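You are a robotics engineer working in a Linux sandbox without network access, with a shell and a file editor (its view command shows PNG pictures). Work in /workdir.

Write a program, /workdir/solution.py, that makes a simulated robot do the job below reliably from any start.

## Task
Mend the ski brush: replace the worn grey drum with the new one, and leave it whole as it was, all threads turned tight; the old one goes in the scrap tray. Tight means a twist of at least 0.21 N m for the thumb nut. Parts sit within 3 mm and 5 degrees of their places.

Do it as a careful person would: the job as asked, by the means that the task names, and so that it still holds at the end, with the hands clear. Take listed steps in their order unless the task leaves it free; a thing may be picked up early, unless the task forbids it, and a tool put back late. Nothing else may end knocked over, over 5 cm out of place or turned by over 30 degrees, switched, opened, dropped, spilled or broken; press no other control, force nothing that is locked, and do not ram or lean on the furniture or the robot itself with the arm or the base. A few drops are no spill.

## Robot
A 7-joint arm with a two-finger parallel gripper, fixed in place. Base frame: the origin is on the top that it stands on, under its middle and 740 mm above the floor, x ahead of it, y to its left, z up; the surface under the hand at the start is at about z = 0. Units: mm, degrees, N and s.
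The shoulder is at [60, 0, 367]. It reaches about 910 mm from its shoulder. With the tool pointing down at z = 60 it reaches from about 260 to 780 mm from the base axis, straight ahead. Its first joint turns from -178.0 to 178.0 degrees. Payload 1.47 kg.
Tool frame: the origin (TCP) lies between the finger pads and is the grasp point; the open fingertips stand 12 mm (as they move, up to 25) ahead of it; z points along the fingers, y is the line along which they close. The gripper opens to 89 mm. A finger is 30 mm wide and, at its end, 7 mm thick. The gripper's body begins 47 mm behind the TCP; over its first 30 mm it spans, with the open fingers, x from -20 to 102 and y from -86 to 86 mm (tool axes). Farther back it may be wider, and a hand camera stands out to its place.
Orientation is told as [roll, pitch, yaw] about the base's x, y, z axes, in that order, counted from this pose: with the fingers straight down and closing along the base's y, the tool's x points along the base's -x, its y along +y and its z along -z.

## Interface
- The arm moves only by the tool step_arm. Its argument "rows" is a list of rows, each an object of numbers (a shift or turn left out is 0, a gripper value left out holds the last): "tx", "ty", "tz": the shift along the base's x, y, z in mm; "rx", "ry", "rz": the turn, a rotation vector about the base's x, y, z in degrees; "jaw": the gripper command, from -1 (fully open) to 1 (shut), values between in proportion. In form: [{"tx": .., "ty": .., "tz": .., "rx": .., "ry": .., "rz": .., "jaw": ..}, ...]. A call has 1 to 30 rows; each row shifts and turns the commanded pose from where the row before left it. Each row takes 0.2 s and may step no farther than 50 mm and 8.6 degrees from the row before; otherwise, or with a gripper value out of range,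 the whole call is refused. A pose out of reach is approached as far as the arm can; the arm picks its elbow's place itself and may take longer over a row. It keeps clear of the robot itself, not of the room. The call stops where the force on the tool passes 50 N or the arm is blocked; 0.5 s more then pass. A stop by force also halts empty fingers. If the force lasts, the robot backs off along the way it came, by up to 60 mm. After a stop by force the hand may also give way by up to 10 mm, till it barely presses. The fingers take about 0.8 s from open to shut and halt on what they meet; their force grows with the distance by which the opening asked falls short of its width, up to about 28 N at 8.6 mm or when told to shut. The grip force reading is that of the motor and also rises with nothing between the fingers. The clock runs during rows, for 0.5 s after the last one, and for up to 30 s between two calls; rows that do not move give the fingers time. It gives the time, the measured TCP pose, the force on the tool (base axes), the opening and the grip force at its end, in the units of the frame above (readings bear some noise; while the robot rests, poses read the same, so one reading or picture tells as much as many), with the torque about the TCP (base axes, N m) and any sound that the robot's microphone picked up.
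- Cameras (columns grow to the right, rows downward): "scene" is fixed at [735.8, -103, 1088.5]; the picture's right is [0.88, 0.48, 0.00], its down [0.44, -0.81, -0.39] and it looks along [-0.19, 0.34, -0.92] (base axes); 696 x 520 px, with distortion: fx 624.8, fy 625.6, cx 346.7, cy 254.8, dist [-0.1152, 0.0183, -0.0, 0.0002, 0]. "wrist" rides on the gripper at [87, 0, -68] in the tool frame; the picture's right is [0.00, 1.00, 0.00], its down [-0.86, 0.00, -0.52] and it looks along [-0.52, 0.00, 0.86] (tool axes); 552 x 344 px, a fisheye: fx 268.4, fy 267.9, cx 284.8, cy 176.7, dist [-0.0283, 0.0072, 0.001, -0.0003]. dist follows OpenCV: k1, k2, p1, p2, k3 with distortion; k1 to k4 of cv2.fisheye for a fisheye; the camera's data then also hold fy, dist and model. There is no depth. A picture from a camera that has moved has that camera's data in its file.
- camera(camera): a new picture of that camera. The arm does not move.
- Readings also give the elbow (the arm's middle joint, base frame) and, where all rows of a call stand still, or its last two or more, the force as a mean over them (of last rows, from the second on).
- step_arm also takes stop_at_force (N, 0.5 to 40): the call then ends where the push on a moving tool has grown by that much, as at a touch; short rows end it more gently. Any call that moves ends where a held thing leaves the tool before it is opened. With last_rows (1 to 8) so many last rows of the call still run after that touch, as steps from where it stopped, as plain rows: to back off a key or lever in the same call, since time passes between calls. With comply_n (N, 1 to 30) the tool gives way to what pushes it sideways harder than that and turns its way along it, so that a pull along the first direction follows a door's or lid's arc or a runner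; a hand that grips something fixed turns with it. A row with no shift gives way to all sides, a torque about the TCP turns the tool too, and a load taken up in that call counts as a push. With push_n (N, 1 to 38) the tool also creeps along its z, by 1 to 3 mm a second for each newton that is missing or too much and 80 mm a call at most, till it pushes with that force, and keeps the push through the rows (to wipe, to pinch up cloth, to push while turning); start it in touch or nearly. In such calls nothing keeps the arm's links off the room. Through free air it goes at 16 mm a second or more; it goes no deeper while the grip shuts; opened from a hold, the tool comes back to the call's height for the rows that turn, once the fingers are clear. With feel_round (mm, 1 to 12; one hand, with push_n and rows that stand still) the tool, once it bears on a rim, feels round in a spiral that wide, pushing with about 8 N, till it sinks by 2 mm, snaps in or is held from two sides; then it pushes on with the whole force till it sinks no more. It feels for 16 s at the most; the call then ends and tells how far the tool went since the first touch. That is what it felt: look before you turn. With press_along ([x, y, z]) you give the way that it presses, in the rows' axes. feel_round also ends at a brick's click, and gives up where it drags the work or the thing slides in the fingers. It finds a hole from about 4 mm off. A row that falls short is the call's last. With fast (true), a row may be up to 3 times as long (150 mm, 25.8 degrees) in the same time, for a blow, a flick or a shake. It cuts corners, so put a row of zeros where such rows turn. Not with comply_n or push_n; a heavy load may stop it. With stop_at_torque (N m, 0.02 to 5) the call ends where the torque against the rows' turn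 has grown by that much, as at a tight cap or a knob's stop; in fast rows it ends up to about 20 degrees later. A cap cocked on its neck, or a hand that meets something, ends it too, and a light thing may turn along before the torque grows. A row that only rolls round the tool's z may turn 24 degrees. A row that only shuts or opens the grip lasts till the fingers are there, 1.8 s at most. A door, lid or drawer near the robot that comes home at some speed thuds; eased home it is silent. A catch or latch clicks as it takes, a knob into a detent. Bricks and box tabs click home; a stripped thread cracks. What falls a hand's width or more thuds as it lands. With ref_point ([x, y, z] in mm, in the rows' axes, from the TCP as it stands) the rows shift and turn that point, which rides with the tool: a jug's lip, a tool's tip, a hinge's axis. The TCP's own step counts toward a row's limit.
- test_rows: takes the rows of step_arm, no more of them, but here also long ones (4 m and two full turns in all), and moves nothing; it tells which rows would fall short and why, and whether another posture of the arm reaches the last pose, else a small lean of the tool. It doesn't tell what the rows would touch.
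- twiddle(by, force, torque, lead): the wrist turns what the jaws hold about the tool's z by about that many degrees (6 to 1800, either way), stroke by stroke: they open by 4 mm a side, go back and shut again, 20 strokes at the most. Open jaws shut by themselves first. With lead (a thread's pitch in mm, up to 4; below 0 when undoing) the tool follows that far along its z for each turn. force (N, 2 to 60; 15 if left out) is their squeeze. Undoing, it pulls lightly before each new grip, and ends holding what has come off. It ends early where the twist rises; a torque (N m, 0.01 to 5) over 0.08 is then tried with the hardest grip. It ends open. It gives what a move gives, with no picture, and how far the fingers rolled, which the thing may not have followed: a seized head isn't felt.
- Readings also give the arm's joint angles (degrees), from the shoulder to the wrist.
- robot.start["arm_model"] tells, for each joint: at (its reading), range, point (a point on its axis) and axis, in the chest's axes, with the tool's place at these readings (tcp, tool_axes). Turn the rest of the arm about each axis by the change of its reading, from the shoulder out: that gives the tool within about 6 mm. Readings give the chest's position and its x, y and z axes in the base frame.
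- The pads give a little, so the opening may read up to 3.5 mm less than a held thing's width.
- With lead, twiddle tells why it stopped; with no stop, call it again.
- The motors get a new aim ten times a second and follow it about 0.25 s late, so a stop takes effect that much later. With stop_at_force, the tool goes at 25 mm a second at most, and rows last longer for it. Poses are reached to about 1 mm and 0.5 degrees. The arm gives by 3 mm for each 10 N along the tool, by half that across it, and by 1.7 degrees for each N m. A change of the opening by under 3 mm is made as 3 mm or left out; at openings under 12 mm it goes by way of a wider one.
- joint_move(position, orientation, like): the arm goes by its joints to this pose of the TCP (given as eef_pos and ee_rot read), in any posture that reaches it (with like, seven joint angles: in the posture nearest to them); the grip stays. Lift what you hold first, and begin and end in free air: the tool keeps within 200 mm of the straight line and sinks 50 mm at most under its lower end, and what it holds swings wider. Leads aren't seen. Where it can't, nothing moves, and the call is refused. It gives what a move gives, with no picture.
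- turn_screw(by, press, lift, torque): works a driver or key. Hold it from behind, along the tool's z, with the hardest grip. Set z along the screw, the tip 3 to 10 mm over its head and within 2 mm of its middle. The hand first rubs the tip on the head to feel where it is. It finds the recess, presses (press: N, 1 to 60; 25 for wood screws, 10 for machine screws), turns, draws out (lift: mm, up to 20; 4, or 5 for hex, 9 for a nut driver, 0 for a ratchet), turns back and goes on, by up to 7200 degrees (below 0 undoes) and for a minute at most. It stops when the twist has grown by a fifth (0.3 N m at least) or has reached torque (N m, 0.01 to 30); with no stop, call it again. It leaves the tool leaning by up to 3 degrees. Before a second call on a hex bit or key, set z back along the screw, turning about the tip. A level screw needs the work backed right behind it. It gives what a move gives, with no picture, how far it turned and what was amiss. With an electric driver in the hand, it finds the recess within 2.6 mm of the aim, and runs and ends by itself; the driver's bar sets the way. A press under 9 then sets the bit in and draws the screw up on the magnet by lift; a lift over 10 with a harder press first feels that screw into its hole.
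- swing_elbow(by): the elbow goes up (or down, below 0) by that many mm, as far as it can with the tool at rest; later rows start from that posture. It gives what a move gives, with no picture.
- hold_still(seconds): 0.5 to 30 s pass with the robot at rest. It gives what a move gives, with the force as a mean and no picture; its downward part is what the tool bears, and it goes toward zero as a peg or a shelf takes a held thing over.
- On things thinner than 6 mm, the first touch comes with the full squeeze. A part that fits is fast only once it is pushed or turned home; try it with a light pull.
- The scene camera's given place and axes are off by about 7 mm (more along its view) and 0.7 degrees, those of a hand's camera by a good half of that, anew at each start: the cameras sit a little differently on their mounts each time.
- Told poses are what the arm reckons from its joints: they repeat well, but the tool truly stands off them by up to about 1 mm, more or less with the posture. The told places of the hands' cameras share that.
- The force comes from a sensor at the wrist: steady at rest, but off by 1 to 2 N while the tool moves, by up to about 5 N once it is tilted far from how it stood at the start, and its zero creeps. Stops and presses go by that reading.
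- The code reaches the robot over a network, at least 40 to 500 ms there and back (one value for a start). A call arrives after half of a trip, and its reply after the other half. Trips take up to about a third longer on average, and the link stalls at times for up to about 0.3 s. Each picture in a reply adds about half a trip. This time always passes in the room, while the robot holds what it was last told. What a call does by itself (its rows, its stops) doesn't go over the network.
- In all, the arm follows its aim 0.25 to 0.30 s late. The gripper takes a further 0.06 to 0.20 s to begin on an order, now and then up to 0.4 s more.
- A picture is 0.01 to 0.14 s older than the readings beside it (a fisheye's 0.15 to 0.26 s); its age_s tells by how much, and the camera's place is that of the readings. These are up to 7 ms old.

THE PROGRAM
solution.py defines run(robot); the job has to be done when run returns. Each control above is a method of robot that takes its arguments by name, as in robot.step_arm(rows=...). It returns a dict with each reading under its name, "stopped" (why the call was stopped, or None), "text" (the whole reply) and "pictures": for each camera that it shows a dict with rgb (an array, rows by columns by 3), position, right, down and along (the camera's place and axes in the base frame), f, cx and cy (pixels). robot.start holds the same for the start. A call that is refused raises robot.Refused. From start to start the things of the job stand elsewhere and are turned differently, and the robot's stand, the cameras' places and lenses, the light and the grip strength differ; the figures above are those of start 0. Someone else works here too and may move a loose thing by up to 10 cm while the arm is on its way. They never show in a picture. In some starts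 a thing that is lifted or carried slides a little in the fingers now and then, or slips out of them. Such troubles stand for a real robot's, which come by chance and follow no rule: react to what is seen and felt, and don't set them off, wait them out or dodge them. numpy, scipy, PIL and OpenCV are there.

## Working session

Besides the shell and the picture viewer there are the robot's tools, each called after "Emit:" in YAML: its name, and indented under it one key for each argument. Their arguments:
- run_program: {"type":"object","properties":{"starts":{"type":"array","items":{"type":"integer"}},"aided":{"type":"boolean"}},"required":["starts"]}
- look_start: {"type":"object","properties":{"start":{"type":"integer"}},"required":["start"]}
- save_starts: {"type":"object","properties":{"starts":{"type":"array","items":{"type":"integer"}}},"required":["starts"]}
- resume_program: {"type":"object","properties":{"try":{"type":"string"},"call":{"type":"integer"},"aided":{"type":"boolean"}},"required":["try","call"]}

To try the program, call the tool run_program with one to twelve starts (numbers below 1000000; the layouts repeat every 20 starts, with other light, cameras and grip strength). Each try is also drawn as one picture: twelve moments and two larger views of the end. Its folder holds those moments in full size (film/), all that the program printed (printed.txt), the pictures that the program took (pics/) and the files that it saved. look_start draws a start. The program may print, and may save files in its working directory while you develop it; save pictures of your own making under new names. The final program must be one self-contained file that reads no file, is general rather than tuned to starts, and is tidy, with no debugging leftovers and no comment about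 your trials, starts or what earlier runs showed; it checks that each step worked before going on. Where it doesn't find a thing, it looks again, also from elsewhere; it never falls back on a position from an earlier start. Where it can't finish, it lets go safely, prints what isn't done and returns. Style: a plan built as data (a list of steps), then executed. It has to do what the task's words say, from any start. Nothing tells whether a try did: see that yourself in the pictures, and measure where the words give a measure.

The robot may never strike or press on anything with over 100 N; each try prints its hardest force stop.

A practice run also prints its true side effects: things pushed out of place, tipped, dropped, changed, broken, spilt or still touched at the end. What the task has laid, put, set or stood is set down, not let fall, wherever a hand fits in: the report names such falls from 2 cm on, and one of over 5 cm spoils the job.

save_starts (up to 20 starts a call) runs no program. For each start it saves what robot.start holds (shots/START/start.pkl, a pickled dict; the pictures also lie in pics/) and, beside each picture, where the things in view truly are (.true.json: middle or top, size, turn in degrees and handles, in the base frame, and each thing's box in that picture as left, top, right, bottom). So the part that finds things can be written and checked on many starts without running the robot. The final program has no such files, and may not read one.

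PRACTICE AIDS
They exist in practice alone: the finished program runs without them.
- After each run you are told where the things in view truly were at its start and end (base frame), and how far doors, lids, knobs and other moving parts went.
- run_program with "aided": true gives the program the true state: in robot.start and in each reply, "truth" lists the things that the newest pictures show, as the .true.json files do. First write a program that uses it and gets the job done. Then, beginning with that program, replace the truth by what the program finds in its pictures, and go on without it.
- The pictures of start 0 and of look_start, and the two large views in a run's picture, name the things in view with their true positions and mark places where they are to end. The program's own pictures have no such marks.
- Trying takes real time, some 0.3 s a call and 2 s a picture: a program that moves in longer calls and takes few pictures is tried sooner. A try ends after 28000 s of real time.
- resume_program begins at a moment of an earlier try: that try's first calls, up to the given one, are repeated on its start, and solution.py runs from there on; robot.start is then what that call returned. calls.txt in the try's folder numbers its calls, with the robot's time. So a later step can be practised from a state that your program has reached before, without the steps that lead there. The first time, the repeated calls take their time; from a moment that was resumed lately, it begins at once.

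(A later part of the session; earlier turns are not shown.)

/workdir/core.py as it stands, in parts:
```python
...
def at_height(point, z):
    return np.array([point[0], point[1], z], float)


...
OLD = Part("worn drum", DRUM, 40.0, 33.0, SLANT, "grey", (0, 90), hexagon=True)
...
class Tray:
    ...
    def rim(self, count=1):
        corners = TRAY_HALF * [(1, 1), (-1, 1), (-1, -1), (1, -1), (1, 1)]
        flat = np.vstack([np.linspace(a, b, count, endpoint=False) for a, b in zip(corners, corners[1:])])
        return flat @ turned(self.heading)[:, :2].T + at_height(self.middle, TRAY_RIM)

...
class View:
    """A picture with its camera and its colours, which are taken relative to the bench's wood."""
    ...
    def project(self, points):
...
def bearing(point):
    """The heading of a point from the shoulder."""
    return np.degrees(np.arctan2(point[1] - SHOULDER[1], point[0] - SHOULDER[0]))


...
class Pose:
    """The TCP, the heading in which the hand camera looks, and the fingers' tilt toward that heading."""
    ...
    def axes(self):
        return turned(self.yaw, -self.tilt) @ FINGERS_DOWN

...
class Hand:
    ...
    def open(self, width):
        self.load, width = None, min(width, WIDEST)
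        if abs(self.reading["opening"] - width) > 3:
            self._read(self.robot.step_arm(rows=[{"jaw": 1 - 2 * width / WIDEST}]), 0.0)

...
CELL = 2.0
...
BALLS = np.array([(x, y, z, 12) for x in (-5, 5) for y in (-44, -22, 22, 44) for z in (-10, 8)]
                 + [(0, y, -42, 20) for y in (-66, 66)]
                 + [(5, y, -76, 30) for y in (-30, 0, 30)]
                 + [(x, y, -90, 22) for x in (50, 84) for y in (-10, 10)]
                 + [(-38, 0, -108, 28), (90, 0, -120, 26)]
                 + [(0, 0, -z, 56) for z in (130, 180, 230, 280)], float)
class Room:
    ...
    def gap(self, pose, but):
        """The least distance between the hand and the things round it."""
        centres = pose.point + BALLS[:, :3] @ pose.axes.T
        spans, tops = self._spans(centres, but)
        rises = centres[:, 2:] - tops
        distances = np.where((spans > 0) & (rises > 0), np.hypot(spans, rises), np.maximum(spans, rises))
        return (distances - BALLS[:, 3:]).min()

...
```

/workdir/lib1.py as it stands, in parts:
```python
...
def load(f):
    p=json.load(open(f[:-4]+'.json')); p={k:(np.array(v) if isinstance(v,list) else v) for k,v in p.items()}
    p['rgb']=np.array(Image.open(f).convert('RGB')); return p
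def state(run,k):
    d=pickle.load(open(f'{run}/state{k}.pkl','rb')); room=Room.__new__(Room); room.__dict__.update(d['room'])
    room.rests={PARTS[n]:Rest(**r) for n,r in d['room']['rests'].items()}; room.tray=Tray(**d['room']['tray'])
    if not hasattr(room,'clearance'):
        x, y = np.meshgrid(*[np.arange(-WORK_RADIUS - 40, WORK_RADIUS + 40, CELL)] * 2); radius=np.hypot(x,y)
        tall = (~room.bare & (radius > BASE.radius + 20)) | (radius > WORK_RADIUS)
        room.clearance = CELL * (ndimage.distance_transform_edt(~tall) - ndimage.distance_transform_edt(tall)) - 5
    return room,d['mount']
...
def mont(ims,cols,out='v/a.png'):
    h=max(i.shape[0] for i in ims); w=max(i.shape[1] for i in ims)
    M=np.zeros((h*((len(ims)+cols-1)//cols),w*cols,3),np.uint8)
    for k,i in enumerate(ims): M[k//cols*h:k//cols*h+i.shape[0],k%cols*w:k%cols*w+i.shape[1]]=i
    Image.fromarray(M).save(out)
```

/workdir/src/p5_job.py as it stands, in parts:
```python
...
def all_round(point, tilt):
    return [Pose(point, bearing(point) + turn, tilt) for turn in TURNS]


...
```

Emit:
run_program:
  starts: [53,54,55,56,57,58,59,60,63,65,67,68]
  aided: true

```text
start 53: the program ran to its end; ended at 254 s after 232 calls; force stops 0; side effects: none; picture: runs/021_start53/film.png
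truly, at the start (base frame, mm): new drum middle [576.0, 220.0, 21.0], turned -98.0 degrees; white nylon drum middle [430.0, 270.0, 103.0], turned 0.0 degrees; brush grip middle [430.0, 270.0, 150.0], turned 0.0 degrees; thumb nut middle [430.0, 270.0, 185.0], turned 0.0 degrees; worn grey drum middle [430.0, 270.0, 61.0], turned 0.0 degrees; roto scrap top [200.0, 310.0, 4.0], turned 0.0 degrees; leaflet middle [572.0, 503.0, 133.0], turned -17.0 degrees
truly, at the end (base frame, mm): new drum middle [576.0, 220.0, 21.0], turned -98.0 degrees; white nylon drum middle [597.0, 84.0, 21.0], turned -146.0 degrees; brush grip middle [316.0, 145.0, 26.0], turned -7.0 degrees; thumb nut middle [448.0, 101.0, 9.0], turned -147.0 degrees; worn grey drum middle [430.0, 270.0, 61.0], turned 1.0 degrees; roto scrap top [200.0, 310.0, 4.0], turned 0.0 degrees; leaflet middle [572.0, 503.0, 133.0], turned -17.0 degrees
take off the white drum: the arm did not get there: out of reach
take off the white drum: the arm did not get there: out of reach
take off the white drum: the arm did not get there: out of reach
take off the white drum: the arm did not get there: out of reach
take off the white drum: the arm did not get there: out of reach
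take off the white drum: the arm did not get there: out of reach
take off the white drum: the arm did not get there: out of reach
Not done: take off the white drum; put the worn drum in the scrap tray; put on the new drum; put on the white drum; put on the grip; screw the thumb nut on tight; see that the worn drum is still in the tray; take the hand away
t 254.2 calls 232 pics 16 cpu 7

start 54: the program ran to its end; ended at 642 s after 373 calls; force stops 0; side effects: none; picture: runs/021_start54/film.png
truly, at the start (base frame, mm): new drum middle [586.0, 73.0, 21.0], turned 89.0 degrees; white nylon drum middle [480.0, 220.0, 103.0], turned 0.0 degrees; brush grip middle [480.0, 220.0, 150.0], turned 0.0 degrees; thumb nut middle [480.0, 220.0, 185.0], turned 0.0 degrees; worn grey drum middle [480.0, 220.0, 61.0], turned 0.0 degrees; roto scrap top [250.0, 260.0, 4.0], turned 0.0 degrees
truly, at the end (base frame, mm): new drum middle [480.0, 220.0, 61.0], turned 120.0 degrees; white nylon drum middle [480.0, 220.0, 103.0], turned 0.0 degrees; brush grip middle [481.0, 220.0, 150.0], turned -1.0 degrees; thumb nut middle [480.0, 220.0, 185.0], turned -69.0 degrees; worn grey drum middle [249.0, 258.0, 25.0], turned 22.0 degrees; roto scrap top [250.0, 260.0, 4.0], turned 0.0 degrees; scrap tray middle [250.0, 260.0, 13.0], turned 0.0 degrees; purple grip wax tin middle [60.0, 590.0, 28.0], turned 54.0 degrees; blue grip wax tin middle [-10.0, 580.0, 28.0], turned 41.0 degrees; green grip wax tin middle [-80.0, 590.0, 28.0], turned 28.0 degrees
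unscrew the thumb nut: the thumb nut slipped out of the fingers
take the hand away: the arm did not get there: out of reach
take the hand away: the arm did not get there: out of reach
take the hand away: the arm did not get there: out of reach
take the hand away: the arm did not get there: out of reach
take the hand away: the arm did not get there: out of reach
take the hand away: the arm did not get there: out of reach
take the hand away: the arm did not get there: out of reach
Not done: take the hand away
t 642.0 calls 373 pics 36 cpu 14

start 55: the program ran to its end; ended at 627 s after 339 calls; force stops 0; side effects: none; picture: runs/021_start55/film.png
truly, at the start (base frame, mm): new drum middle [528.0, 122.0, 21.0], turned -54.0 degrees; white nylon drum middle [430.0, 220.0, 103.0], turned 0.0 degrees; brush grip middle [430.0, 220.0, 150.0], turned 0.0 degrees; thumb nut middle [430.0, 220.0, 185.0], turned 0.0 degrees; worn grey drum middle [430.0, 220.0, 61.0], turned 0.0 degrees; roto scrap top [200.0, 260.0, 4.0], turned 0.0 degrees
truly, at the end (base frame, mm): new drum middle [430.0, 220.0, 61.0], turned -60.0 degrees; white nylon drum middle [430.0, 220.0, 103.0], turned 0.0 degrees; brush grip middle [430.0, 220.0, 150.0], turned -152.0 degrees; thumb nut middle [430.0, 220.0, 185.0], turned -166.0 degrees; worn grey drum middle [198.0, 261.0, 25.0], turned 31.0 degrees; roto scrap top [200.0, 260.0, 4.0], turned 0.0 degrees; leaflet middle [534.0, 414.0, 133.0], turned 12.0 degrees
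The brush is mended and the worn drum is in the scrap tray.
t 626.4 calls 339 pics 35 cpu 12

start 56: the program ran to its end; ended at 667 s after 368 calls; force stops 0; side effects: none; picture: runs/021_start56/film.png
truly, at the start (base frame, mm): new drum middle [579.0, -205.0, 21.0], turned 40.0 degrees; white nylon drum middle [460.0, -148.0, 103.0], turned -45.0 degrees; brush grip middle [460.0, -148.0, 150.0], turned -45.0 degrees; thumb nut middle [460.0, -148.0, 185.0], turned -45.0 degrees; worn grey drum middle [460.0, -148.0, 61.0], turned -45.0 degrees; roto scrap top [325.0, 43.0, 4.0], turned -45.0 degrees
truly, at the end (base frame, mm): new drum middle [459.0, -148.0, 61.0], turned 75.0 degrees; white nylon drum middle [460.0, -149.0, 103.0], turned 15.0 degrees; brush grip middle [460.0, -148.0, 150.0], turned -85.0 degrees; thumb nut middle [460.0, -148.0, 185.0], turned 81.0 degrees; worn grey drum middle [324.0, 46.0, 25.0], turned -45.0 degrees; roto scrap top [325.0, 43.0, 4.0], turned -45.0 degrees; scrap tray middle [325.0, 43.0, 13.0], turned -45.0 degrees
The brush is mended and the worn drum is in the scrap tray.
t 667.3 calls 368 pics 34 cpu 12

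start 57: the program ran to its end; ended at 667 s after 346 calls; force stops 0; side effects: none; picture: runs/021_start57/film.png
truly, at the start (base frame, mm): new drum middle [129.0, -271.0, 21.0], turned 0.0 degrees; white nylon drum middle [170.0, -380.0, 103.0], turned -90.0 degrees; brush grip middle [170.0, -380.0, 150.0], turned -90.0 degrees; thumb nut middle [170.0, -380.0, 185.0], turned -90.0 degrees; worn grey drum middle [170.0, -380.0, 61.0], turned -90.0 degrees; roto scrap top [210.0, -150.0, 4.0], turned -90.0 degrees; purple grip wax tin middle [540.0, 40.0, 28.0], turned -36.0 degrees
truly, at the end (base frame, mm): new drum middle [170.0, -380.0, 61.0], turned -30.0 degrees; white nylon drum middle [170.0, -380.0, 103.0], turned 90.0 degrees; brush grip middle [170.0, -380.0, 150.0], turned -122.0 degrees; thumb nut middle [170.0, -380.0, 185.0], turned 27.0 degrees; worn grey drum middle [205.0, -147.0, 25.0], turned 139.0 degrees; roto scrap top [210.0, -150.0, 4.0], turned -90.0 degrees; scrap tray middle [210.0, -150.0, 13.0], turned -90.0 degrees
The brush is mended and the worn drum is in the scrap tray.
t 666.6 calls 346 pics 33 cpu 12

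start 58: the program ran to its end; ended at 727 s after 357 calls; force stops 0; side effects: none; picture: runs/021_start58/film.png
truly, at the start (base frame, mm): new drum middle [462.0, 22.0, 21.0], turned 158.0 degrees; white nylon drum middle [480.0, 170.0, 103.0], turned 0.0 degrees; brush grip middle [480.0, 170.0, 150.0], turned 0.0 degrees; thumb nut middle [480.0, 170.0, 185.0], turned 0.0 degrees; worn grey drum middle [480.0, 170.0, 61.0], turned 0.0 degrees; roto scrap top [250.0, 210.0, 4.0], turned 0.0 degrees
truly, at the end (base frame, mm): new drum middle [480.0, 170.0, 61.0], turned 180.0 degrees; white nylon drum middle [480.0, 170.0, 103.0], turned 0.0 degrees; brush grip middle [480.0, 170.0, 150.0], turned 2.0 degrees; thumb nut middle [480.0, 170.0, 185.0], turned -134.0 degrees; worn grey drum middle [248.0, 212.0, 25.0], turned 6.0 degrees; roto scrap top [250.0, 210.0, 4.0], turned 0.0 degrees; leaflet middle [651.0, 401.0, 133.0], turned 1.0 degrees
The brush is mended and the worn drum is in the scrap tray.
t 726.9 calls 357 pics 36 cpu 12

start 59: the program ran to its end; ended at 694 s after 380 calls; force stops 0; side effects: none; picture: runs/021_start59/film.png
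truly, at the start (base frame, mm): new drum middle [88.0, 408.0, 21.0], turned -37.0 degrees; white nylon drum middle [184.0, 424.0, 103.0], turned 45.0 degrees; brush grip middle [184.0, 424.0, 150.0], turned 45.0 degrees; thumb nut middle [184.0, 424.0, 185.0], turned 45.0 degrees; worn grey drum middle [184.0, 424.0, 61.0], turned 45.0 degrees; roto scrap top [-7.0, 290.0, 4.0], turned 45.0 degrees; scrap tray middle [-7.0, 290.0, 13.0], turned 45.0 degrees; leaflet middle [95.0, 716.0, 133.0], turned 42.0 degrees
truly, at the end (base frame, mm): new drum middle [184.0, 425.0, 61.0], turned 106.0 degrees; white nylon drum middle [184.0, 424.0, 103.0], turned -135.0 degrees; brush grip middle [184.0, 425.0, 150.0], turned 46.0 degrees; thumb nut middle [184.0, 424.0, 185.0], turned 50.0 degrees; worn grey drum middle [-6.0, 291.0, 25.0], turned -145.0 degrees; roto scrap top [-7.0, 290.0, 4.0], turned 45.0 degrees; scrap tray middle [-7.0, 290.0, 13.0], turned 45.0 degrees
put the worn drum in the scrap tray: the arm did not get there: stopped in row 1: the arm was blocked (hand on the robot's body); the commanded pose is now the measured one
The brush is mended and the worn drum is in the scrap tray.
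t 693.6 calls 380 pics 39 cpu 16

start 60: the program ran to its end; ended at 674 s after 361 calls; force stops 0; side effects: none; picture: runs/021_start60/film.png
truly, at the start (base frame, mm): new drum middle [637.0, 231.0, 21.0], turned 143.0 degrees; white nylon drum middle [430.0, 270.0, 103.0], turned 0.0 degrees; brush grip middle [430.0, 270.0, 150.0], turned 0.0 degrees; thumb nut middle [430.0, 270.0, 185.0], turned 0.0 degrees; worn grey drum middle [430.0, 270.0, 61.0], turned 0.0 degrees; roto scrap top [200.0, 310.0, 4.0], turned 0.0 degrees; scrap tray middle [200.0, 310.0, 13.0], turned 0.0 degrees
truly, at the end (base frame, mm): new drum middle [430.0, 270.0, 61.0], turned 180.0 degrees; white nylon drum middle [430.0, 270.0, 103.0], turned -178.0 degrees; brush grip middle [430.0, 270.0, 150.0], turned 1.0 degrees; thumb nut middle [430.0, 270.0, 185.0], turned 116.0 degrees; worn grey drum middle [197.0, 311.0, 25.0], turned -9.0 degrees; roto scrap top [200.0, 310.0, 4.0], turned 0.0 degrees; scrap tray middle [200.0, 310.0, 13.0], turned 0.0 degrees
put on the new drum: the new drum is no longer where it was seen
The brush is mended and the worn drum is in the scrap tray.
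t 673.5 calls 361 pics 34 cpu 12

start 63: the program ran to its end; ended at 631 s after 343 calls; force stops 0; side effects: none; picture: runs/021_start63/film.png
truly, at the start (base frame, mm): new drum middle [611.0, 233.0, 21.0], turned 139.0 degrees; white nylon drum middle [480.0, 120.0, 103.0], turned 0.0 degrees; brush grip middle [480.0, 120.0, 150.0], turned 0.0 degrees; thumb nut middle [480.0, 120.0, 185.0], turned 0.0 degrees; worn grey drum middle [480.0, 120.0, 61.0], turned 0.0 degrees; roto scrap top [250.0, 160.0, 4.0], turned 0.0 degrees
truly, at the end (base frame, mm): new drum middle [480.0, 120.0, 61.0], turned 120.0 degrees; white nylon drum middle [480.0, 120.0, 103.0], turned -60.0 degrees; brush grip middle [480.0, 120.0, 150.0], turned -13.0 degrees; thumb nut middle [480.0, 120.0, 185.0], turned 139.0 degrees; worn grey drum middle [248.0, 162.0, 25.0], turned 25.0 degrees; roto scrap top [250.0, 160.0, 4.0], turned 0.0 degrees; scrap tray middle [250.0, 160.0, 13.0], turned 0.0 degrees
The brush is mended and the worn drum is in the scrap tray.
t 630.7 calls 343 pics 33 cpu 11

start 65: the program ran to its end; ended at 683 s after 384 calls; force stops 0; side effects: none; picture: runs/021_start65/film.png
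truly, at the start (base frame, mm): new drum middle [510.0, -263.0, 21.0], turned 107.0 degrees; white nylon drum middle [460.0, -148.0, 103.0], turned -45.0 degrees; brush grip middle [460.0, -148.0, 150.0], turned -45.0 degrees; thumb nut middle [460.0, -148.0, 185.0], turned -45.0 degrees; worn grey drum middle [460.0, -148.0, 61.0], turned -45.0 degrees; roto scrap top [325.0, 42.0, 4.0], turned -45.0 degrees
truly, at the end (base frame, mm): new drum middle [459.0, -149.0, 61.0], turned 75.0 degrees; white nylon drum middle [459.0, -149.0, 103.0], turned -45.0 degrees; brush grip middle [460.0, -149.0, 150.0], turned -55.0 degrees; thumb nut middle [460.0, -148.0, 185.0], turned -135.0 degrees; worn grey drum middle [325.0, 46.0, 25.0], turned -35.0 degrees; roto scrap top [325.0, 42.0, 4.0], turned -45.0 degrees; scrap tray middle [325.0, 42.0, 13.0], turned -45.0 degrees
put on the white drum: the white drum slipped out of the fingers
put on the grip: the grip slipped out of the fingers
The brush is mended and the worn drum is in the scrap tray.
t 682.6 calls 384 pics 39 cpu 14

start 67: the program ran to its end; ended at 678 s after 362 calls; force stops 0; side effects: none; picture: runs/021_start67/film.png
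truly, at the start (base frame, mm): new drum middle [533.0, 136.0, 21.0], turned -95.0 degrees; white nylon drum middle [430.0, 120.0, 103.0], turned 0.0 degrees; brush grip middle [430.0, 120.0, 150.0], turned 0.0 degrees; thumb nut middle [430.0, 120.0, 185.0], turned 0.0 degrees; worn grey drum middle [430.0, 120.0, 61.0], turned 0.0 degrees; roto scrap top [200.0, 160.0, 4.0], turned 0.0 degrees
truly, at the end (base frame, mm): new drum middle [430.0, 120.0, 61.0], turned -120.0 degrees; white nylon drum middle [430.0, 120.0, 103.0], turned 180.0 degrees; brush grip middle [430.0, 120.0, 150.0], turned -37.0 degrees; thumb nut middle [430.0, 120.0, 185.0], turned -16.0 degrees; worn grey drum middle [199.0, 162.0, 25.0], turned 172.0 degrees; roto scrap top [200.0, 160.0, 4.0], turned 0.0 degrees
The brush is mended and the worn drum is in the scrap tray.
t 677.8 calls 362 pics 36 cpu 13

start 68: the program ran to its end; ended at 604 s after 335 calls; force stops 0; side effects: none; picture: runs/021_start68/film.png
truly, at the start (base frame, mm): new drum middle [623.0, -299.0, 21.0], turned -169.0 degrees; white nylon drum middle [424.0, -113.0, 103.0], turned -45.0 degrees; brush grip middle [424.0, -113.0, 150.0], turned -45.0 degrees; thumb nut middle [424.0, -113.0, 185.0], turned -45.0 degrees; worn grey drum middle [424.0, -113.0, 61.0], turned -45.0 degrees; roto scrap top [290.0, 78.0, 4.0], turned -45.0 degrees; scrap tray middle [290.0, 78.0, 13.0], turned -45.0 degrees
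truly, at the end (base frame, mm): new drum middle [424.0, -113.0, 61.0], turned -165.0 degrees; white nylon drum middle [424.0, -113.0, 103.0], turned -45.0 degrees; brush grip middle [425.0, -113.0, 150.0], turned 120.0 degrees; thumb nut middle [424.0, -113.0, 185.0], turned 131.0 degrees; worn grey drum middle [289.0, 81.0, 25.0], turned -39.0 degrees; roto scrap top [290.0, 78.0, 4.0], turned -45.0 degrees; scrap tray middle [290.0, 78.0, 13.0], turned -45.0 degrees; leaflet middle [617.0, -28.0, 133.0], turned -37.0 degrees
take off the grip: the grip slipped out of the fingers
The brush is mended and the worn drum is in the scrap tray.
t 603.6 calls 335 pics 33 cpu 12
```

```bash
cd /workdir && grep -n "STEP 3" runs/021_start53/log.txt; awk '/STEP 3/{f=1} f' runs/021_start53/log.txt | grep -v hold_ | cut -c1-210 | head -60
```

```text
153: STEP 3 after call 123
 STEP 3 after call 123
 > take_off  white drum
   > find  white drum
   < find Rest([430.4 270.2 103. ] l0.0 h0 cNone)
   < at_shaft Pose([430.4 270.2 115. ] d280 t42)
   > grasp  white drum Rest([430.4 270.2 103. ] l0.0 h0 cNone) Pose([430.4 270.2 115. ] d280 t42)
     # 125 step_ {'n': 1} t 195.0 [316.5, 143.9, 91.9] [-0.1, 0.2, -30.7] F [0.4, 0.2, 0.0] Mz 0.0 op 84.7 J [14, 3, 14, 164, -3, 13, -118] 
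     # 126 step_ {'n': 15} t 198.7 [430.8, 270.2, 239.8] [0.1, -41.9, -43.8] F [-0.7, -0.8, 0.7] Mz 0.12 op 84.7 J [31, 10, 23, 126, -52, 64, -50] 
     # 127 step_ {'stop_at_force': 10.0, 'n': 16} t 202.5 [430.4, 270.6, 164.0] [0.0, -41.8, -43.8] F [-0.6, -1.0, 0.8] Mz 0.12 op 84.7 J [33, 21, 21, 126, -60, 60, -40] 
     # 128 step_ {'stop_at_force': 6.0, 'n': 10} t 205.2 [430.6, 270.5, 114.7] [-0.1, -41.8, -43.8] F [-0.5, -1.0, 1.1] Mz 0.11 op 84.7 J [34, 28, 19, 124, -66, 58, -33] 
     # 129 step_ {'n': 2} t 206.8 [430.5, 270.3, 115.0] [-0.1, -41.9, -43.7] F [-0.6, -1.1, 1.1] Mz 0.12 op 53.3 J [34, 28, 19, 124, -66, 58, -34] 
   > lift  white drum
     # 130 step_ {'stop_at_force': 12.0, 'n': 23} t 212.0 [430.0, 270.2, 230.7] [-0.1, -41.8, -43.8] F [-0.5, -1.1, 0.3] Mz 0.12 op 53.3 J [32, 12, 23, 126, -53, 64, -48] 
   < parking Pose([597.7  84.4  33. ] d160 t42)
   > set_down  white drum Pose([597.7  84.4  33. ] d160 t42) Rest([597.7  84.4  21. ] l0.0 h0 cNone)
     # 132 step_ {'n': 25} t 218.0 [597.9, 85.4, 68.6] [-0.4, -41.8, 169.1] F [0.9, 0.1, -1.2] Mz 0.02 op 53.3 J [3, 81, 5, 32, 7, 107, 16] 
     # 133 step_ {'stop_at_force': 5.0, 'n': 17} t 220.8 [595.9, 83.7, 39.0] [-0.2, -42.0, 169.1] F [1.0, 0.2, -1.3] Mz 0.04 op 53.3 J [3, 89, 5, 22, 6, 110, 16] 
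   <! set_down Trouble('the arm did not get there: out of reach')
 <! take_off Trouble('the arm did not get there: out of reach')
 > recover 
   > lift  white drum
     # 134 step_ {'stop_at_force': 12.0, 'n': 3} t 222.0 [595.2, 83.9, 53.9] [-0.3, -41.9, 169.1] F [0.9, 0.3, -1.7] Mz 0.05 op 53.3 J [0, 81, 11, 34, 1, 105, 17] 
   < parking Pose([597.7  84.4  33. ] d160 t42)
   > set_down  white drum Pose([597.7  84.4  33. ] d160 t42) Rest([597.7  84.4  21. ] l0.0 h0 cNone)
     # 136 step_ {'n': 2} t 223.3 [597.7, 84.5, 68.3] [0.2, -41.8, 168.7] F [1.3, 0.2, -1.6] Mz 0.05 op 53.3 J [1, 81, 11, 32, 1, 107, 18] 
     # 137 step_ {'stop_at_force': 5.0, 'n': 17} t 226.5 [596.3, 84.4, 35.4] [0.2, -41.6, 168.7] F [1.4, -0.6, 1.3] Mz 0.02 op 53.3 J [2, 90, 11, 20, 0, 110, 17] stopped in row 13: the force on the tool changed
     > release  white drum Rest([597.7  84.4  21. ] l0.0 h0 cNone)
       # 138 step_ {'n': 1} t 227.8 [594.4, 84.7, 32.6] [0.2, -41.6, 168.7] F [1.0, 0.3, -1.2] Mz 0.05 op 77.3 J [3, 94, 11, 14, 0, 112, 17] 
       # 139 step_ {'n': 2} t 228.8 [594.4, 85.0, 79.2] [0.2, -41.5, 168.7] F [0.9, 0.3, -1.9] Mz 0.06 op 77.3 J [4, 94, 11, 5, 0, 120, 18] 
   # 140 step_ {'n': 1} t 229.8 [594.6, 84.6, 79.7] [0.2, -41.5, 168.7] F [0.9, 0.4, -1.1] Mz 0.06 op 88.8 J [4, 94, 11, 6, 0, 120, 18] 
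   # 141 step_ {'n': 1} t 230.8 [594.6, 84.6, 89.5] [0.2, -41.5, 168.7] F [0.9, 0.2, -1.4] Mz 0.04 op 88.8 J [4, 94, 11, 4, 0, 122, 18] 
 > take_off  white drum
   > find  white drum
     > examine  white drum [597.7  84.4  21. ]
       # 142 test would fall short: row 1 (row 1: joint 4 at its end (1 is at the shoulder); short by 56.0 mm and 54.0 degrees; another posture of the arm reaches the last pose)
       # 143 test would fall short: row 1, 2, 3 (row 1: joint 4 at its end (1 is at the shoulder); short by 11.0 mm and 29.0 degrees; another posture of the arm reaches the last pose)
       # 144 test would fall short: row 1, 2 (row 1: joint 4 at its end (1 is at the shoulder); short by 26.0 mm and 28.0 degrees; another posture of the arm reaches the last pose)
       # 145 test would fall short: row 1, 2 (row 1: joint 4 at its end (1 is at the shoulder); short by 24.0 mm and 41.0 degrees; another posture of the arm reaches the last pose)
       # 146 test would fall short: row 1 (row 1: joint 4 at its end (1 is at the shoulder); short by 56.0 mm and 40.0 degrees; another posture of the arm reaches the last pose)
       # 147 test would fall short: row 1 (row 1: joint 4 at its end (1 is at the shoulder); short by 56.0 mm and 54.0 degrees; another posture of the arm reaches the last pose)
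     # 148 camera scene pic 11 new[576.0, 220.0, 21.0]y-98.0t0 white[597.0, 84.0, 21.0]y-146.0t0 grip[316.0, 145.0, 26.0]y-7.0t0 nut[448.0, 101.0, 9.0]y-147.0t0 old[430.0, 270.0, 61.0]y1.0t0
     < spot Rest([-20.2 667.1  27.5] l90 h51 cNone)
     > examine  white drum [-20.2 667.1  27.5]
       # 149 test would fall short: row 1, 2, 3, 4 (row 1: joint 4 at its end (1 is at the shoulder); short by 183.0 mm and 13.0 degrees; another posture of the arm reaches the last pose)
       # 150 test would fall short: row 1, 2, 3, 4 (row 1: joint 4 at its end (1 is at the shoulder); short by 40.0 mm and 11.0 degrees; another posture of the arm reaches the last pose)
       # 151 test would fall short: row 1, 2, 3, 4 (row 1: joint 4 at its end (1 is at the shoulder); short by 150.0 mm and 26.0 degrees; another posture of the arm reaches the last pose)
       # 152 test would fall short: row 2, 3, 4 (row 2: joint 4 at its end (1 is at the shoulder); short by 209.0 mm and 44.0 degrees; another posture of the arm reaches the last pose)
       # 153 test would fall short: row 1, 2, 3, 4 (row 1: joint 4 at its end (1 is at the shoulder); short by 177.0 mm and 20.0 degrees; another posture of the arm reaches the last pose)
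       # 154 test would fall short: row 1, 2, 3, 4 (row 1: joint 4 at its end (1 is at the shoulder); short by 183.0 mm and 13.0 degrees; another posture of the arm reaches the last pose)
     # 155 step_ {'n': 30} t 233.7 [595.6, 84.8, 89.4] [0.0, -39.2, 168.8] F [1.0, 0.4, -1.1] Mz 0.06 op 88.8 J [5, 98, 11, -3, 0, 123, 18] 
   <! find Trouble('the arm did not get there: out of reach')
 <! take_off Trouble('the arm did not get there: out of reach')
 > recover 
   # 156 step_ {'n': 1} t 234.5 [595.2, 84.5, 99.0] [0.0, -39.3, 168.8] F [0.8, 0.1, -1.3] Mz 0.03 op 88.8 J [5, 97, 11, -4, 0, 124, 18] 
 > take_off  white drum
   > find  white drum
     > examine  white drum [597.7  84.4  21. ]
       # 157 test would fall short: row 1 (row 1: joint 4 at its end (1 is at the shoulder); short by 53.0 mm and 55.0 degrees; another posture of the arm reaches the last pose)
       # 158 test would fall short: row 1, 2, 3 (row 1: joint 4 at its end (1 is at the shoulder); short by 15.0 mm and 40.0 degrees; another posture of the arm reaches the last pose)
       # 159 test would fall short: row 1, 2 (row 1: joint 4 at its end (1 is at the shoulder); short by 27.0 mm and 32.0 degrees; another posture of the arm reaches the last pose)
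```

```bash
cd /workdir && awk '/STEP 9/{f=1} f' runs/021_start54/log.txt | grep -v hold_ | cut -c1-210 | head -36; echo; awk '/STEP 4/{f=1} f' runs/021_start59/log.txt | grep -v hold_ | cut -c1-260 | head -50
```

```text
 STEP 9 after call 347
 > scrap  worn drum
   > find  worn drum
     > examine  worn drum [248.9 258.3  25. ]
       # 348 step_ {'n': 1} t 613.4 [480.4, 219.7, 239.7] [0.2, -42.1, -62.6] F [-0.1, 1.5, 0.3] Mz -0.05 op 88.8 J [113, 54, -80, 119, 14, 56, -90] 
       # 350 step_ {'n': 17} t 617.6 [285.0, 230.8, 129.5] [-0.1, -0.2, -36.4] F [0.0, 0.0, 0.0] Mz 0.0 op 88.8 J [146, 14, -94, 158, 31, 27, -120] 
       # 352 camera wrist pic 34 new[480.0, 220.0, 61.0]y120.0t0 white[480.0, 220.0, 103.0]y0.0t0 grip[481.0, 220.0, 150.0]y-1.0t0 nut[480.0, 220.0, 185.0]y-69.0t0 old[249.0, 258.0, 25.0]y22.0t0
       < spot Rest([248.5 258.1  25. ] l0 h0 c-7.6)
       # 354 step_ {'n': 26} t 625.5 [212.2, 285.0, 130.2] [0.1, 0.2, 143.6] F [0.2, -0.2, -0.2] Mz 0.0 op 88.8 J [159, 27, -89, 155, 51, 36, 62] 
       # 356 camera wrist pic 35 new[480.0, 220.0, 61.0]y120.0t0 white[480.0, 220.0, 103.0]y0.0t0 grip[481.0, 220.0, 150.0]y-1.0t0 nut[480.0, 220.0, 185.0]y-69.0t0 old[249.0, 258.0, 25.0]y22.0t0
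       < spot Rest([248.7 258.1  25. ] l0 h0 c-8.3)
     < examine Rest([248.6 258.1  25. ] l0 h0 c-7.9)
   < find Rest([248.6 258.1  25. ] l0 h0 c-7.9)
   # 358 camera wrist pic 36 new[480.0, 220.0, 61.0]y120.0t0 white[480.0, 220.0, 103.0]y0.0t0 grip[481.0, 220.0, 150.0]y-1.0t0 nut[480.0, 220.0, 185.0]y-69.0t0 old[249.0, 258.0, 25.0]y22.0t0
 STEP 10 after call 358
 > withdraw  None
   # 359 step_ {'n': 9} t 630.0 [212.0, 285.0, 182.5] [0.0, 0.2, 143.7] F [0.2, 0.1, -0.3] Mz -0.01 op 88.8 J [175, 33, -109, 155, 44, 47, 65] 
 <! withdraw Trouble('the arm did not get there: out of reach')
 > recover 
   # 360 step_ {'n': 1} t 630.9 [212.0, 285.2, 182.3] [0.1, 0.2, 143.7] F [0.3, -0.1, -0.3] Mz 0.0 op 88.8 J [175, 33, -109, 154, 44, 47, 65] 
   # 361 step_ {'n': 1} t 631.7 [212.0, 285.1, 182.3] [0.1, 0.2, 143.7] F [0.1, 0.0, -0.1] Mz 0.0 op 88.8 J [175, 33, -109, 154, 44, 47, 65] 
 <! recover Trouble('the arm did not get there: out of reach')
 > recover 
   # 362 step_ {'n': 1} t 632.6 [212.0, 285.1, 182.3] [0.1, 0.2, 143.7] F [0.1, 0.0, -0.2] Mz 0.0 op 88.8 J [175, 33, -109, 154, 44, 47, 65] 
   # 363 step_ {'n': 1} t 633.5 [212.0, 285.1, 182.3] [0.1, 0.2, 143.7] F [0.1, 0.0, -0.3] Mz 0.0 op 88.8 J [175, 33, -109, 154, 44, 47, 65] 
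 <! recover Trouble('the arm did not get there: out of reach')
 > recover 
   # 364 step_ {'n': 1} t 634.3 [212.0, 285.1, 182.3] [0.1, 0.2, 143.7] F [0.1, 0.1, -0.3] Mz -0.01 op 88.8 J [175, 33, -109, 154, 44, 47, 65] 
   # 365 step_ {'n': 1} t 635.1 [212.0, 285.1, 182.3] [0.1, 0.2, 143.7] F [0.1, -0.1, -0.1] Mz -0.01 op 88.8 J [175, 33, -109, 154, 44, 47, 65] 
 <! recover Trouble('the arm did not get there: out of reach')
 > recover 
   # 366 step_ {'n': 1} t 636.0 [212.0, 285.1, 182.3] [0.1, 0.2, 143.7] F [0.2, -0.1, -0.3] Mz -0.01 op 88.8 J [175, 33, -109, 154, 44, 47, 65] 
   # 367 step_ {'n': 1} t 636.9 [212.0, 285.1, 182.3] [0.1, 0.2, 143.7] F [0.2, 0.2, -0.3] Mz -0.01 op 88.8 J [175, 33, -109, 154, 44, 47, 65] 
 <! recover Trouble('the arm did not get there: out of reach')
 > recover 
   # 368 step_ {'n': 1} t 637.7 [212.0, 285.1, 182.3] [0.1, 0.2, 143.7] F [0.0, 0.1, -0.3] Mz -0.01 op 88.8 J [175, 33, -109, 154, 44, 47, 65] 

 STEP 4 after call 144
 > scrap  worn drum
   > find  worn drum
   < find Rest([184.4 424.2  61. ] l0.0 h0 cNone)
   < at_shaft Pose([184.4 424.2  73. ] d110 t42)
   > grasp  worn drum Rest([184.4 424.2  61. ] l0.0 h0 cNone) Pose([184.4 424.2  73. ] d110 t42)
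     # 146 step_ {'n': 1} t 253.6 [383.9, 348.3, 130.2] [-0.2, 0.0, -8.3] F [0.1, -0.6, -0.3] Mz 0.0 op 84.8 J [8, 26, 39, 126, -28, 37, -105] 
     # 147 step_ {'n': 30} t 260.3 [183.6, 424.4, 239.4] [-0.1, -28.2, -176.2] F [-1.5, 0.4, 0.1] Mz 0.05 op 84.4 J [30, 14, 34, 119, 18, 65, 51] 
     # 148 step_ {'n': 2} t 261.4 [184.1, 424.9, 239.9] [-0.2, -41.9, -176.0] F [-1.7, 0.5, 1.0] Mz 0.08 op 84.8 J [27, 22, 33, 112, 23, 75, 46] 
     # 149 step_ {'stop_at_force': 10.0, 'n': 24} t 266.9 [184.8, 424.3, 121.7] [0.0, -41.9, -176.2] F [-2.0, 0.6, 0.6] Mz 0.09 op 84.8 J [31, 36, 30, 114, 19, 60, 42] 
     # 150 step_ {'stop_at_force': 6.0, 'n': 10} t 269.6 [184.7, 424.0, 73.0] [-0.1, -41.9, -176.2] F [-2.0, 0.4, 0.8] Mz 0.08 op 84.8 J [33, 43, 28, 112, 18, 55, 41] 
     # 151 step_ {'n': 2} t 271.8 [184.8, 423.9, 72.9] [-0.1, -41.9, -176.2] F [-2.0, 0.4, 1.1] Mz 0.09 op 53.6 J [33, 43, 28, 112, 18, 55, 41] 
   > lift  worn drum
     # 152 step_ {'stop_at_force': 12.0, 'n': 30} t 278.4 [184.7, 424.0, 220.6] [-0.1, -41.9, -176.2] F [-1.9, 0.2, 0.3] Mz 0.04 op 53.6 J [28, 24, 32, 113, 23, 72, 45] 
     # 153 step_ {'stop_at_force': 12.0, 'n': 2} t 279.5 [184.8, 423.9, 229.7] [-0.1, -41.9, -176.2] F [-2.1, 0.8, 0.3] Mz 0.1 op 53.6 J [28, 23, 32, 112, 23, 74, 46] 
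   > over_tray  worn drum 37.0 42.0
     # 154 test would fall short: row 2 (row 2: the arm would meet the robot's body; short by 36.0 mm and 0.0 degrees; no clear posture reaches the last pose from here; it does with the tool turned by [-9.0, -10.0, 7
     # 155 test would fall short: row 2 (row 2: the arm would meet the robot's body; short by 29.0 mm and 0.0 degrees; no clear posture reaches the last pose from here; it does with the tool turned by [-7.0, -11.0, 7
     # 157 step_ {'n': 28} t 286.3 [-8.4, 288.5, 146.8] [0.0, -42.0, -6.5] F [1.2, -1.3, -0.8] Mz 0.12 op 53.6 J [60, 24, 65, 140, -51, 76, -10] 
     # 159 camera wrist pic 13 new[88.0, 408.0, 21.0]y-37.0t0 white[339.0, 355.0, 21.0]y-157.0t0 grip[322.0, 525.0, 26.0]y35.0t0 nut[237.0, 264.0, 9.0]y-92.0t0 old[-9.0, 289.0, 135.0]y-144.0t0
   < over_tray Pose([ -9.  289.1  37. ] d250 t42)
   > set_down  worn drum Pose([ -9.  289.1  37. ] d250 t42) Rest([ -9.  289.1  25. ] l0.0 h0 cNone)
     # 160 step_ {'n': 3} t 288.9 [-8.9, 288.6, 88.8] [0.1, -42.0, -6.6] F [1.1, -0.7, -0.1] Mz 0.07 op 53.6 J [69, 36, 54, 138, -60, 75, -2] 
     # 161 step_ {'stop_at_force': 10.0, 'n': 4} t 290.4 [-9.9, 289.2, 71.8] [0.0, -42.0, -6.6] F [0.9, -1.1, -0.6] Mz 0.11 op 53.6 J [70, 40, 52, 137, -64, 76, 1] 
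     # 162 step_ {'stop_at_force': 5.0, 'n': 17} t 293.9 [-9.1, 288.9, 36.8] [0.0, -42.0, -6.6] F [0.5, -0.9, 0.3] Mz 0.09 op 53.6 J [74, 46, 47, 135, -68, 75, 4] stopped in row 14: the force on the tool changed by as much as was asked; the commanded pose now 
     > release  worn drum Rest([ -9.  289.1  25. ] l0.0 h0 cNone)
       # 163 step_ {'n': 1} t 295.1 [-8.2, 290.9, 36.8] [0.1, -42.1, -6.8] F [2.3, 2.4, -1.3] Mz 0.04 op 76.8 J [74, 46, 46, 134, -68, 75, 4] 
       # 164 step_ {'n': 2} t 295.9 [-8.2, 291.3, 36.9] [-0.1, -42.1, -6.7] F [1.2, 0.4, 0.2] Mz 0.02 op 77.2 J [74, 46, 46, 134, -68, 75, 4] stopped in row 1: the arm was blocked (hand on the robot's body); the commanded pose is now the measured one
     <! release Trouble("the arm did not get there: stopped in row 1: the arm was blocked (hand on the robot's body); the commanded pose is now the measured one")
   <! set_down Trouble("the arm did not get there: stopped in row 1: the arm was blocked (hand on the robot's body); the commanded pose is now the measured one")
 <! scrap Trouble("the arm did not get there: stopped in row 1: the arm was blocked (hand on the robot's body); the commanded pose is now the measured one")
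 > recover 
   # 165 step_ {'n': 1} t 297.2 [-7.0, 293.1, 36.1] [-0.1, -42.1, -6.9] F [2.8, 3.3, -2.0] Mz 0.06 op 88.0 J [74, 46, 46, 134, -68, 75, 4] 
   # 166 step_ {'n': 1} t 298.1 [-7.6, 289.7, 80.3] [-0.2, -42.0, -6.6] F [1.1, -1.4, -0.1] Mz 0.12 op 88.8 J [69, 38, 53, 138, -62, 75, -1] 
 > scrap  worn drum
   > find  worn drum
     > examine  worn drum [ -9.  289.1  25. ]
       # 168 step_ {'n': 10} t 300.9 [35.4, 283.5, 129.5] [0.0, 0.2, -6.9] F [-0.2, -0.8, -0.4] Mz 0.0 op 88.8 J [-16, 30, 99, 162, -56, 37, -39] 
       # 170 camera wrist pic 14 new[88.0, 408.0, 21.0]y-37.0t0 white[339.0, 355.0, 21.0]y-157.0t0 grip[322.0, 525.0, 26.0]y35.0t0 nut[237.0, 264.0, 9.0]y-92.0t0 old[-10.0, 289.0, 25.0]y-144.0t0
       < spot Rest([ -9.2 288.9  25. ] l0 h0 c6.2)
       # 172 step_ {'n': 26} t 308.9 [-53.7, 293.5, 129.9] [0.0, -0.1, 173.2] F [0.1, -0.8, -0.4] Mz 0.01 op 88.8 J [-17, 6, 126, 160, -11, 23, 126] 
       # 174 camera wrist pic 15 new[88.0, 408.0, 21.0]y-37.0t0 white[339.0, 355.0, 21.0]y-157.0t0 grip[322.0, 525.0, 26.0]y35.0t0 nut[237.0, 264.0, 9.0]y-92.0t0 old[-10.0, 289.0, 25.0]y-144.0t0
       < spot Rest([ -9.3 289.   25. ] l0 h0 c5.7)
     < examine Rest([ -9.3 289.   25. ] l0 h0 c6.0)
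   < find Rest([ -9.3 289.   25. ] l0 h0 c6.0)
   > grasp_anyhow  worn drum Rest([ -9.3 289.   25. ] l0 h0 c6.0)
     # 175 test would fall short: row 2 (row 2: the arm would meet the robot's body; short by 11.0 mm and 0.0 degrees; no clear posture reaches the last pose from here; it does with the tool turned by [-12.0, -9.0, 0
     # 176 test would fall short: row 2 (row 2: the arm would meet the robot's body; short by 11.0 mm and 0.0 degrees; no clear posture reaches the last pose from here; it does with the tool turned by [-10.0, -11.0, 
     > grasp  worn drum Rest([ -9.3 289.   25. ] l0 h0 c6.0) Pose([ -9.3 289.   50. ] d170 t0) (12.0, 69.2)
       # 178 step_ {'n': 1} t 312.8 [-53.8, 293.5, 129.8] [0.0, -0.1, 173.3] F [0.1, -0.8, -0.4] Mz 0.01 op 84.8 J [-17, 6, 125, 160, -11, 23, 126] 
```

```bash
cd /workdir && cat lib1.py | head -60; cat > t20.py <<'E'
from lib1 import *
run='runs/'+sys.argv[1]; room,mount=state(run,4)
tray=room.tray; print(room.brush,tray)
for tilt in (42,0):
  print(tilt,[(round(p.turn),round(room.gap(p,OLD))) for p in all_round(at_height(tray.middle,37 if tilt else 50),tilt)])
im=np.dstack([np.clip(room.clearance+100,0,255).astype(np.uint8)]*3); im[~room.bare]=(200,60,60)
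def px(p): return tuple(((np.array(p)[:2]-room.origin[:2])/CELL).astype(int))
cv2.circle(im,px((0,0)),3,(0,255,0),-1); cv2.circle(im,px((0,0)),100,(0,255,0),1)
for p in tray.rim(10): cv2.circle(im,px(p),1,(255,255,0),-1)
pose=Pose(at_height(tray.middle,37),bearing(tray.middle)+float(sys.argv[2]),42)
for b in BALLS: cv2.circle(im,px(pose.point+pose.axes@b[:3]),int(b[3]/CELL),(0,0,255),1)
im=im[::-1]
sc=cv2.imread(sorted(glob.glob(run+'/film/*'))[5])[...,::-1]
print(sc.shape)
h=im.shape[0]; sc=cv2.resize(sc,None,fx=h/sc.shape[0],fy=h/sc.shape[0])
cv2.imwrite('v/a.png',np.hstack([im,sc])[...,::-1])
E
python t20.py 021_start59 250; ls runs/021_start59/film; grep -n "# 15[45] " runs/021_start59/log.txt
```

```text
import sys, pickle, json, glob, re
from PIL import Image
exec(open('/workdir/core.py').read())
np.set_printoptions(precision=2, suppress=True, linewidth=200)
PARTS = {p.name: p for p in (OLD, NEW, WHITE, GRIP, NUT)}
SHORT = dict(old=OLD, new=NEW, white=WHITE, grip=GRIP, nut=NUT)
def load(f):
    p=json.load(open(f[:-4]+'.json')); p={k:(np.array(v) if isinstance(v,list) else v) for k,v in p.items()}
    p['rgb']=np.array(Image.open(f).convert('RGB')); return p
def state(run,k):
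    d=pickle.load(open(f'{run}/state{k}.pkl','rb')); room=Room.__new__(Room); room.__dict__.update(d['room'])
    room.rests={PARTS[n]:Rest(**r) for n,r in d['room']['rests'].items()}; room.tray=Tray(**d['room']['tray'])
    if not hasattr(room,'clearance'):
        x, y = np.meshgrid(*[np.arange(-WORK_RADIUS - 40, WORK_RADIUS + 40, CELL)] * 2); radius=np.hypot(x,y)
        tall = (~room.bare & (radius > BASE.radius + 20)) | (radius > WORK_RADIUS)
        room.clearance = CELL * (ndimage.distance_transform_edt(~tall) - ndimage.distance_transform_edt(tall)) - 5
    return room,d['mount']
def pics(run):
    """(file, step, truth dict, follows) for each picture the program took"""
    files=sorted(glob.glob(run+'/pics/*.png'),key=lambda f:int(f.split('/')[-1].split('_')[0]))
    files=[f for f in files if not f.split('/')[-1].startswith('000')]
    out=[];step=0;lines=open(run+'/log.txt').read().split('\n');part=None
    for i,l in enumerate(lines):
        m=re.match(r'\s*STEP (\d+)',l)
        if m: step=int(m[1])
        m=re.match(r'\s*> (examine|grasp|find)\s+(worn drum|new drum|white drum|grip|thumb nut)',l)
        if m: part=PARTS[m[2]]
        m=re.match(r'\s*# \d+ camera \w+ pic (\d+)',l)
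        if m:
            tr={n:(np.array(eval(c)),float(y),float(t)) for n,c,y,t in re.findall(r'(\w+)(\[[^\]]*\])y(-?[\d.]+)t(\d+)',l)}
            out.append((files[int(m[1])-1],step,tr,part,lines[i+1].strip()))
    return out
def chan(v):
    logs = np.log(cv2.GaussianBlur(v.rgb, (0, 0), 0.7) + 8)
    rg, gb, light = logs[..., 0] - logs[..., 1], logs[..., 1] - logs[..., 2], logs.mean(-1)
    woody = (rg > 0.05) & (rg < 0.45) & (gb > 0.22) & (gb < 0.7) & (light > np.percentile(light, 50))
    return [c - np.median(c[woody]) for c in (rg, gb, light)]
def mont(ims,cols,out='v/a.png'):
    h=max(i.shape[0] for i in ims); w=max(i.shape[1] for i in ims)
    M=np.zeros((h*((len(ims)+cols-1)//cols),w*cols,3),np.uint8)
    for k,i in enumerate(ims): M[k//cols*h:k//cols*h+i.shape[0],k%cols*w:k%cols*w+i.shape[1]]=i
    Image.fromarray(M).save(out)
[184.44 424.24   0.  ] Tray(middle=array([ -9.04, 289.14,   0.  ]), heading=np.float64(45.86868708292072))
42 [(60, 6), (70, 9), (80, 6), (90, 3), (100, -1), (110, -10), (120, -15), (130, -15), (140, -11), (150, -4), (160, -27), (170, -23), (180, 0), (190, 5), (200, 4), (210, 3), (220, 4), (230, 5), (240, 6), (250, 9), (260, 6), (270, 3), (280, -6), (290, -35), (300, -59)]
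0 [(60, 12), (70, 14), (80, 12), (90, 10), (100, 8), (110, 7), (120, 7), (130, 7), (140, 7), (150, 9), (160, 11), (170, 14), (180, 13), (190, 11), (200, 10), (210, 10), (220, 10), (230, 11), (240, 12), (250, 14), (260, 12), (270, 10), (280, 8), (290, 7), (300, 7)]
(400, 640, 3)
00_0s.png
01_26s.png
02_63s.png
03_87s.png
04_108s.png
05_156s.png
06_204s.png
07_294s.png
08_368s.png
09_458s.png
10_632s.png
11_694s.png
202:     # 154 test would fall short: row 2 (row 2: the arm would meet the robot's body; short by 36.0 mm and 0.0 degrees; no clear posture reaches the last pose from here; it does with the tool turned by [-9.0, -10.0, 7
203:     # 155 test would fall short: row 2 (row 2: the arm would meet the robot's body; short by 29.0 mm and 0.0 degrees; no clear posture reaches the last pose from here; it does with the tool turned by [-7.0, -11.0, 7
```

View /workdir/v/a.png

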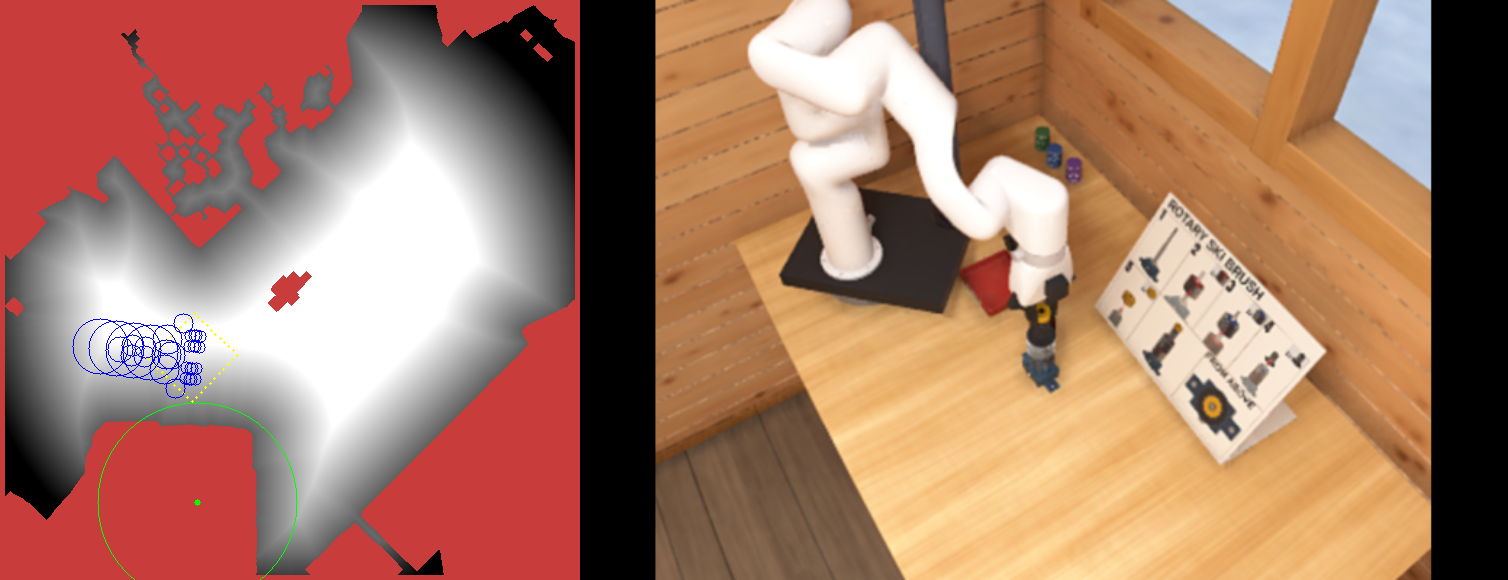

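```bash
cd /workdir && cat > t21.py <<'E'
from lib1 import *
ims=[]
for k in (19,7,5,17,3,0):
    s=pickle.load(open(f'shots/{k}/start.pkl','rb')); v=View(s['pictures']['scene'])
    print(k,v.position,v.axes[:,2])
    im=v.rgb.astype(np.uint8).copy()
    for z,col in ((0,(0,255,0)),(80,(255,0,0))):
        for x in (-200,-100,0,100,200):
            for y in (-200,-100,0,100,200):
                p=v.project(np.array([x,y,z],float)); cv2.circle(im,tuple(p.astype(int)),2,col,-1)
    ims.append(im)
mont(ims,3)
E
python t21.py
```

```text
19 [ 899.1  503.5 1223.7] [-0.59 -0.06 -0.81]
7 [1134.4 -197.3  835.8] [-0.65  0.39 -0.65]
5 [ 684.  -771.1  821.9] [-0.23  0.71 -0.66]
17 [-380.5 -892.7  838.5] [ 0.6   0.49 -0.63]
3 [1122.8 -277.8 1165.5] [-0.54  0.33 -0.78]
0 [ 735.8 -103.  1088.5] [-0.19  0.34 -0.92]
```

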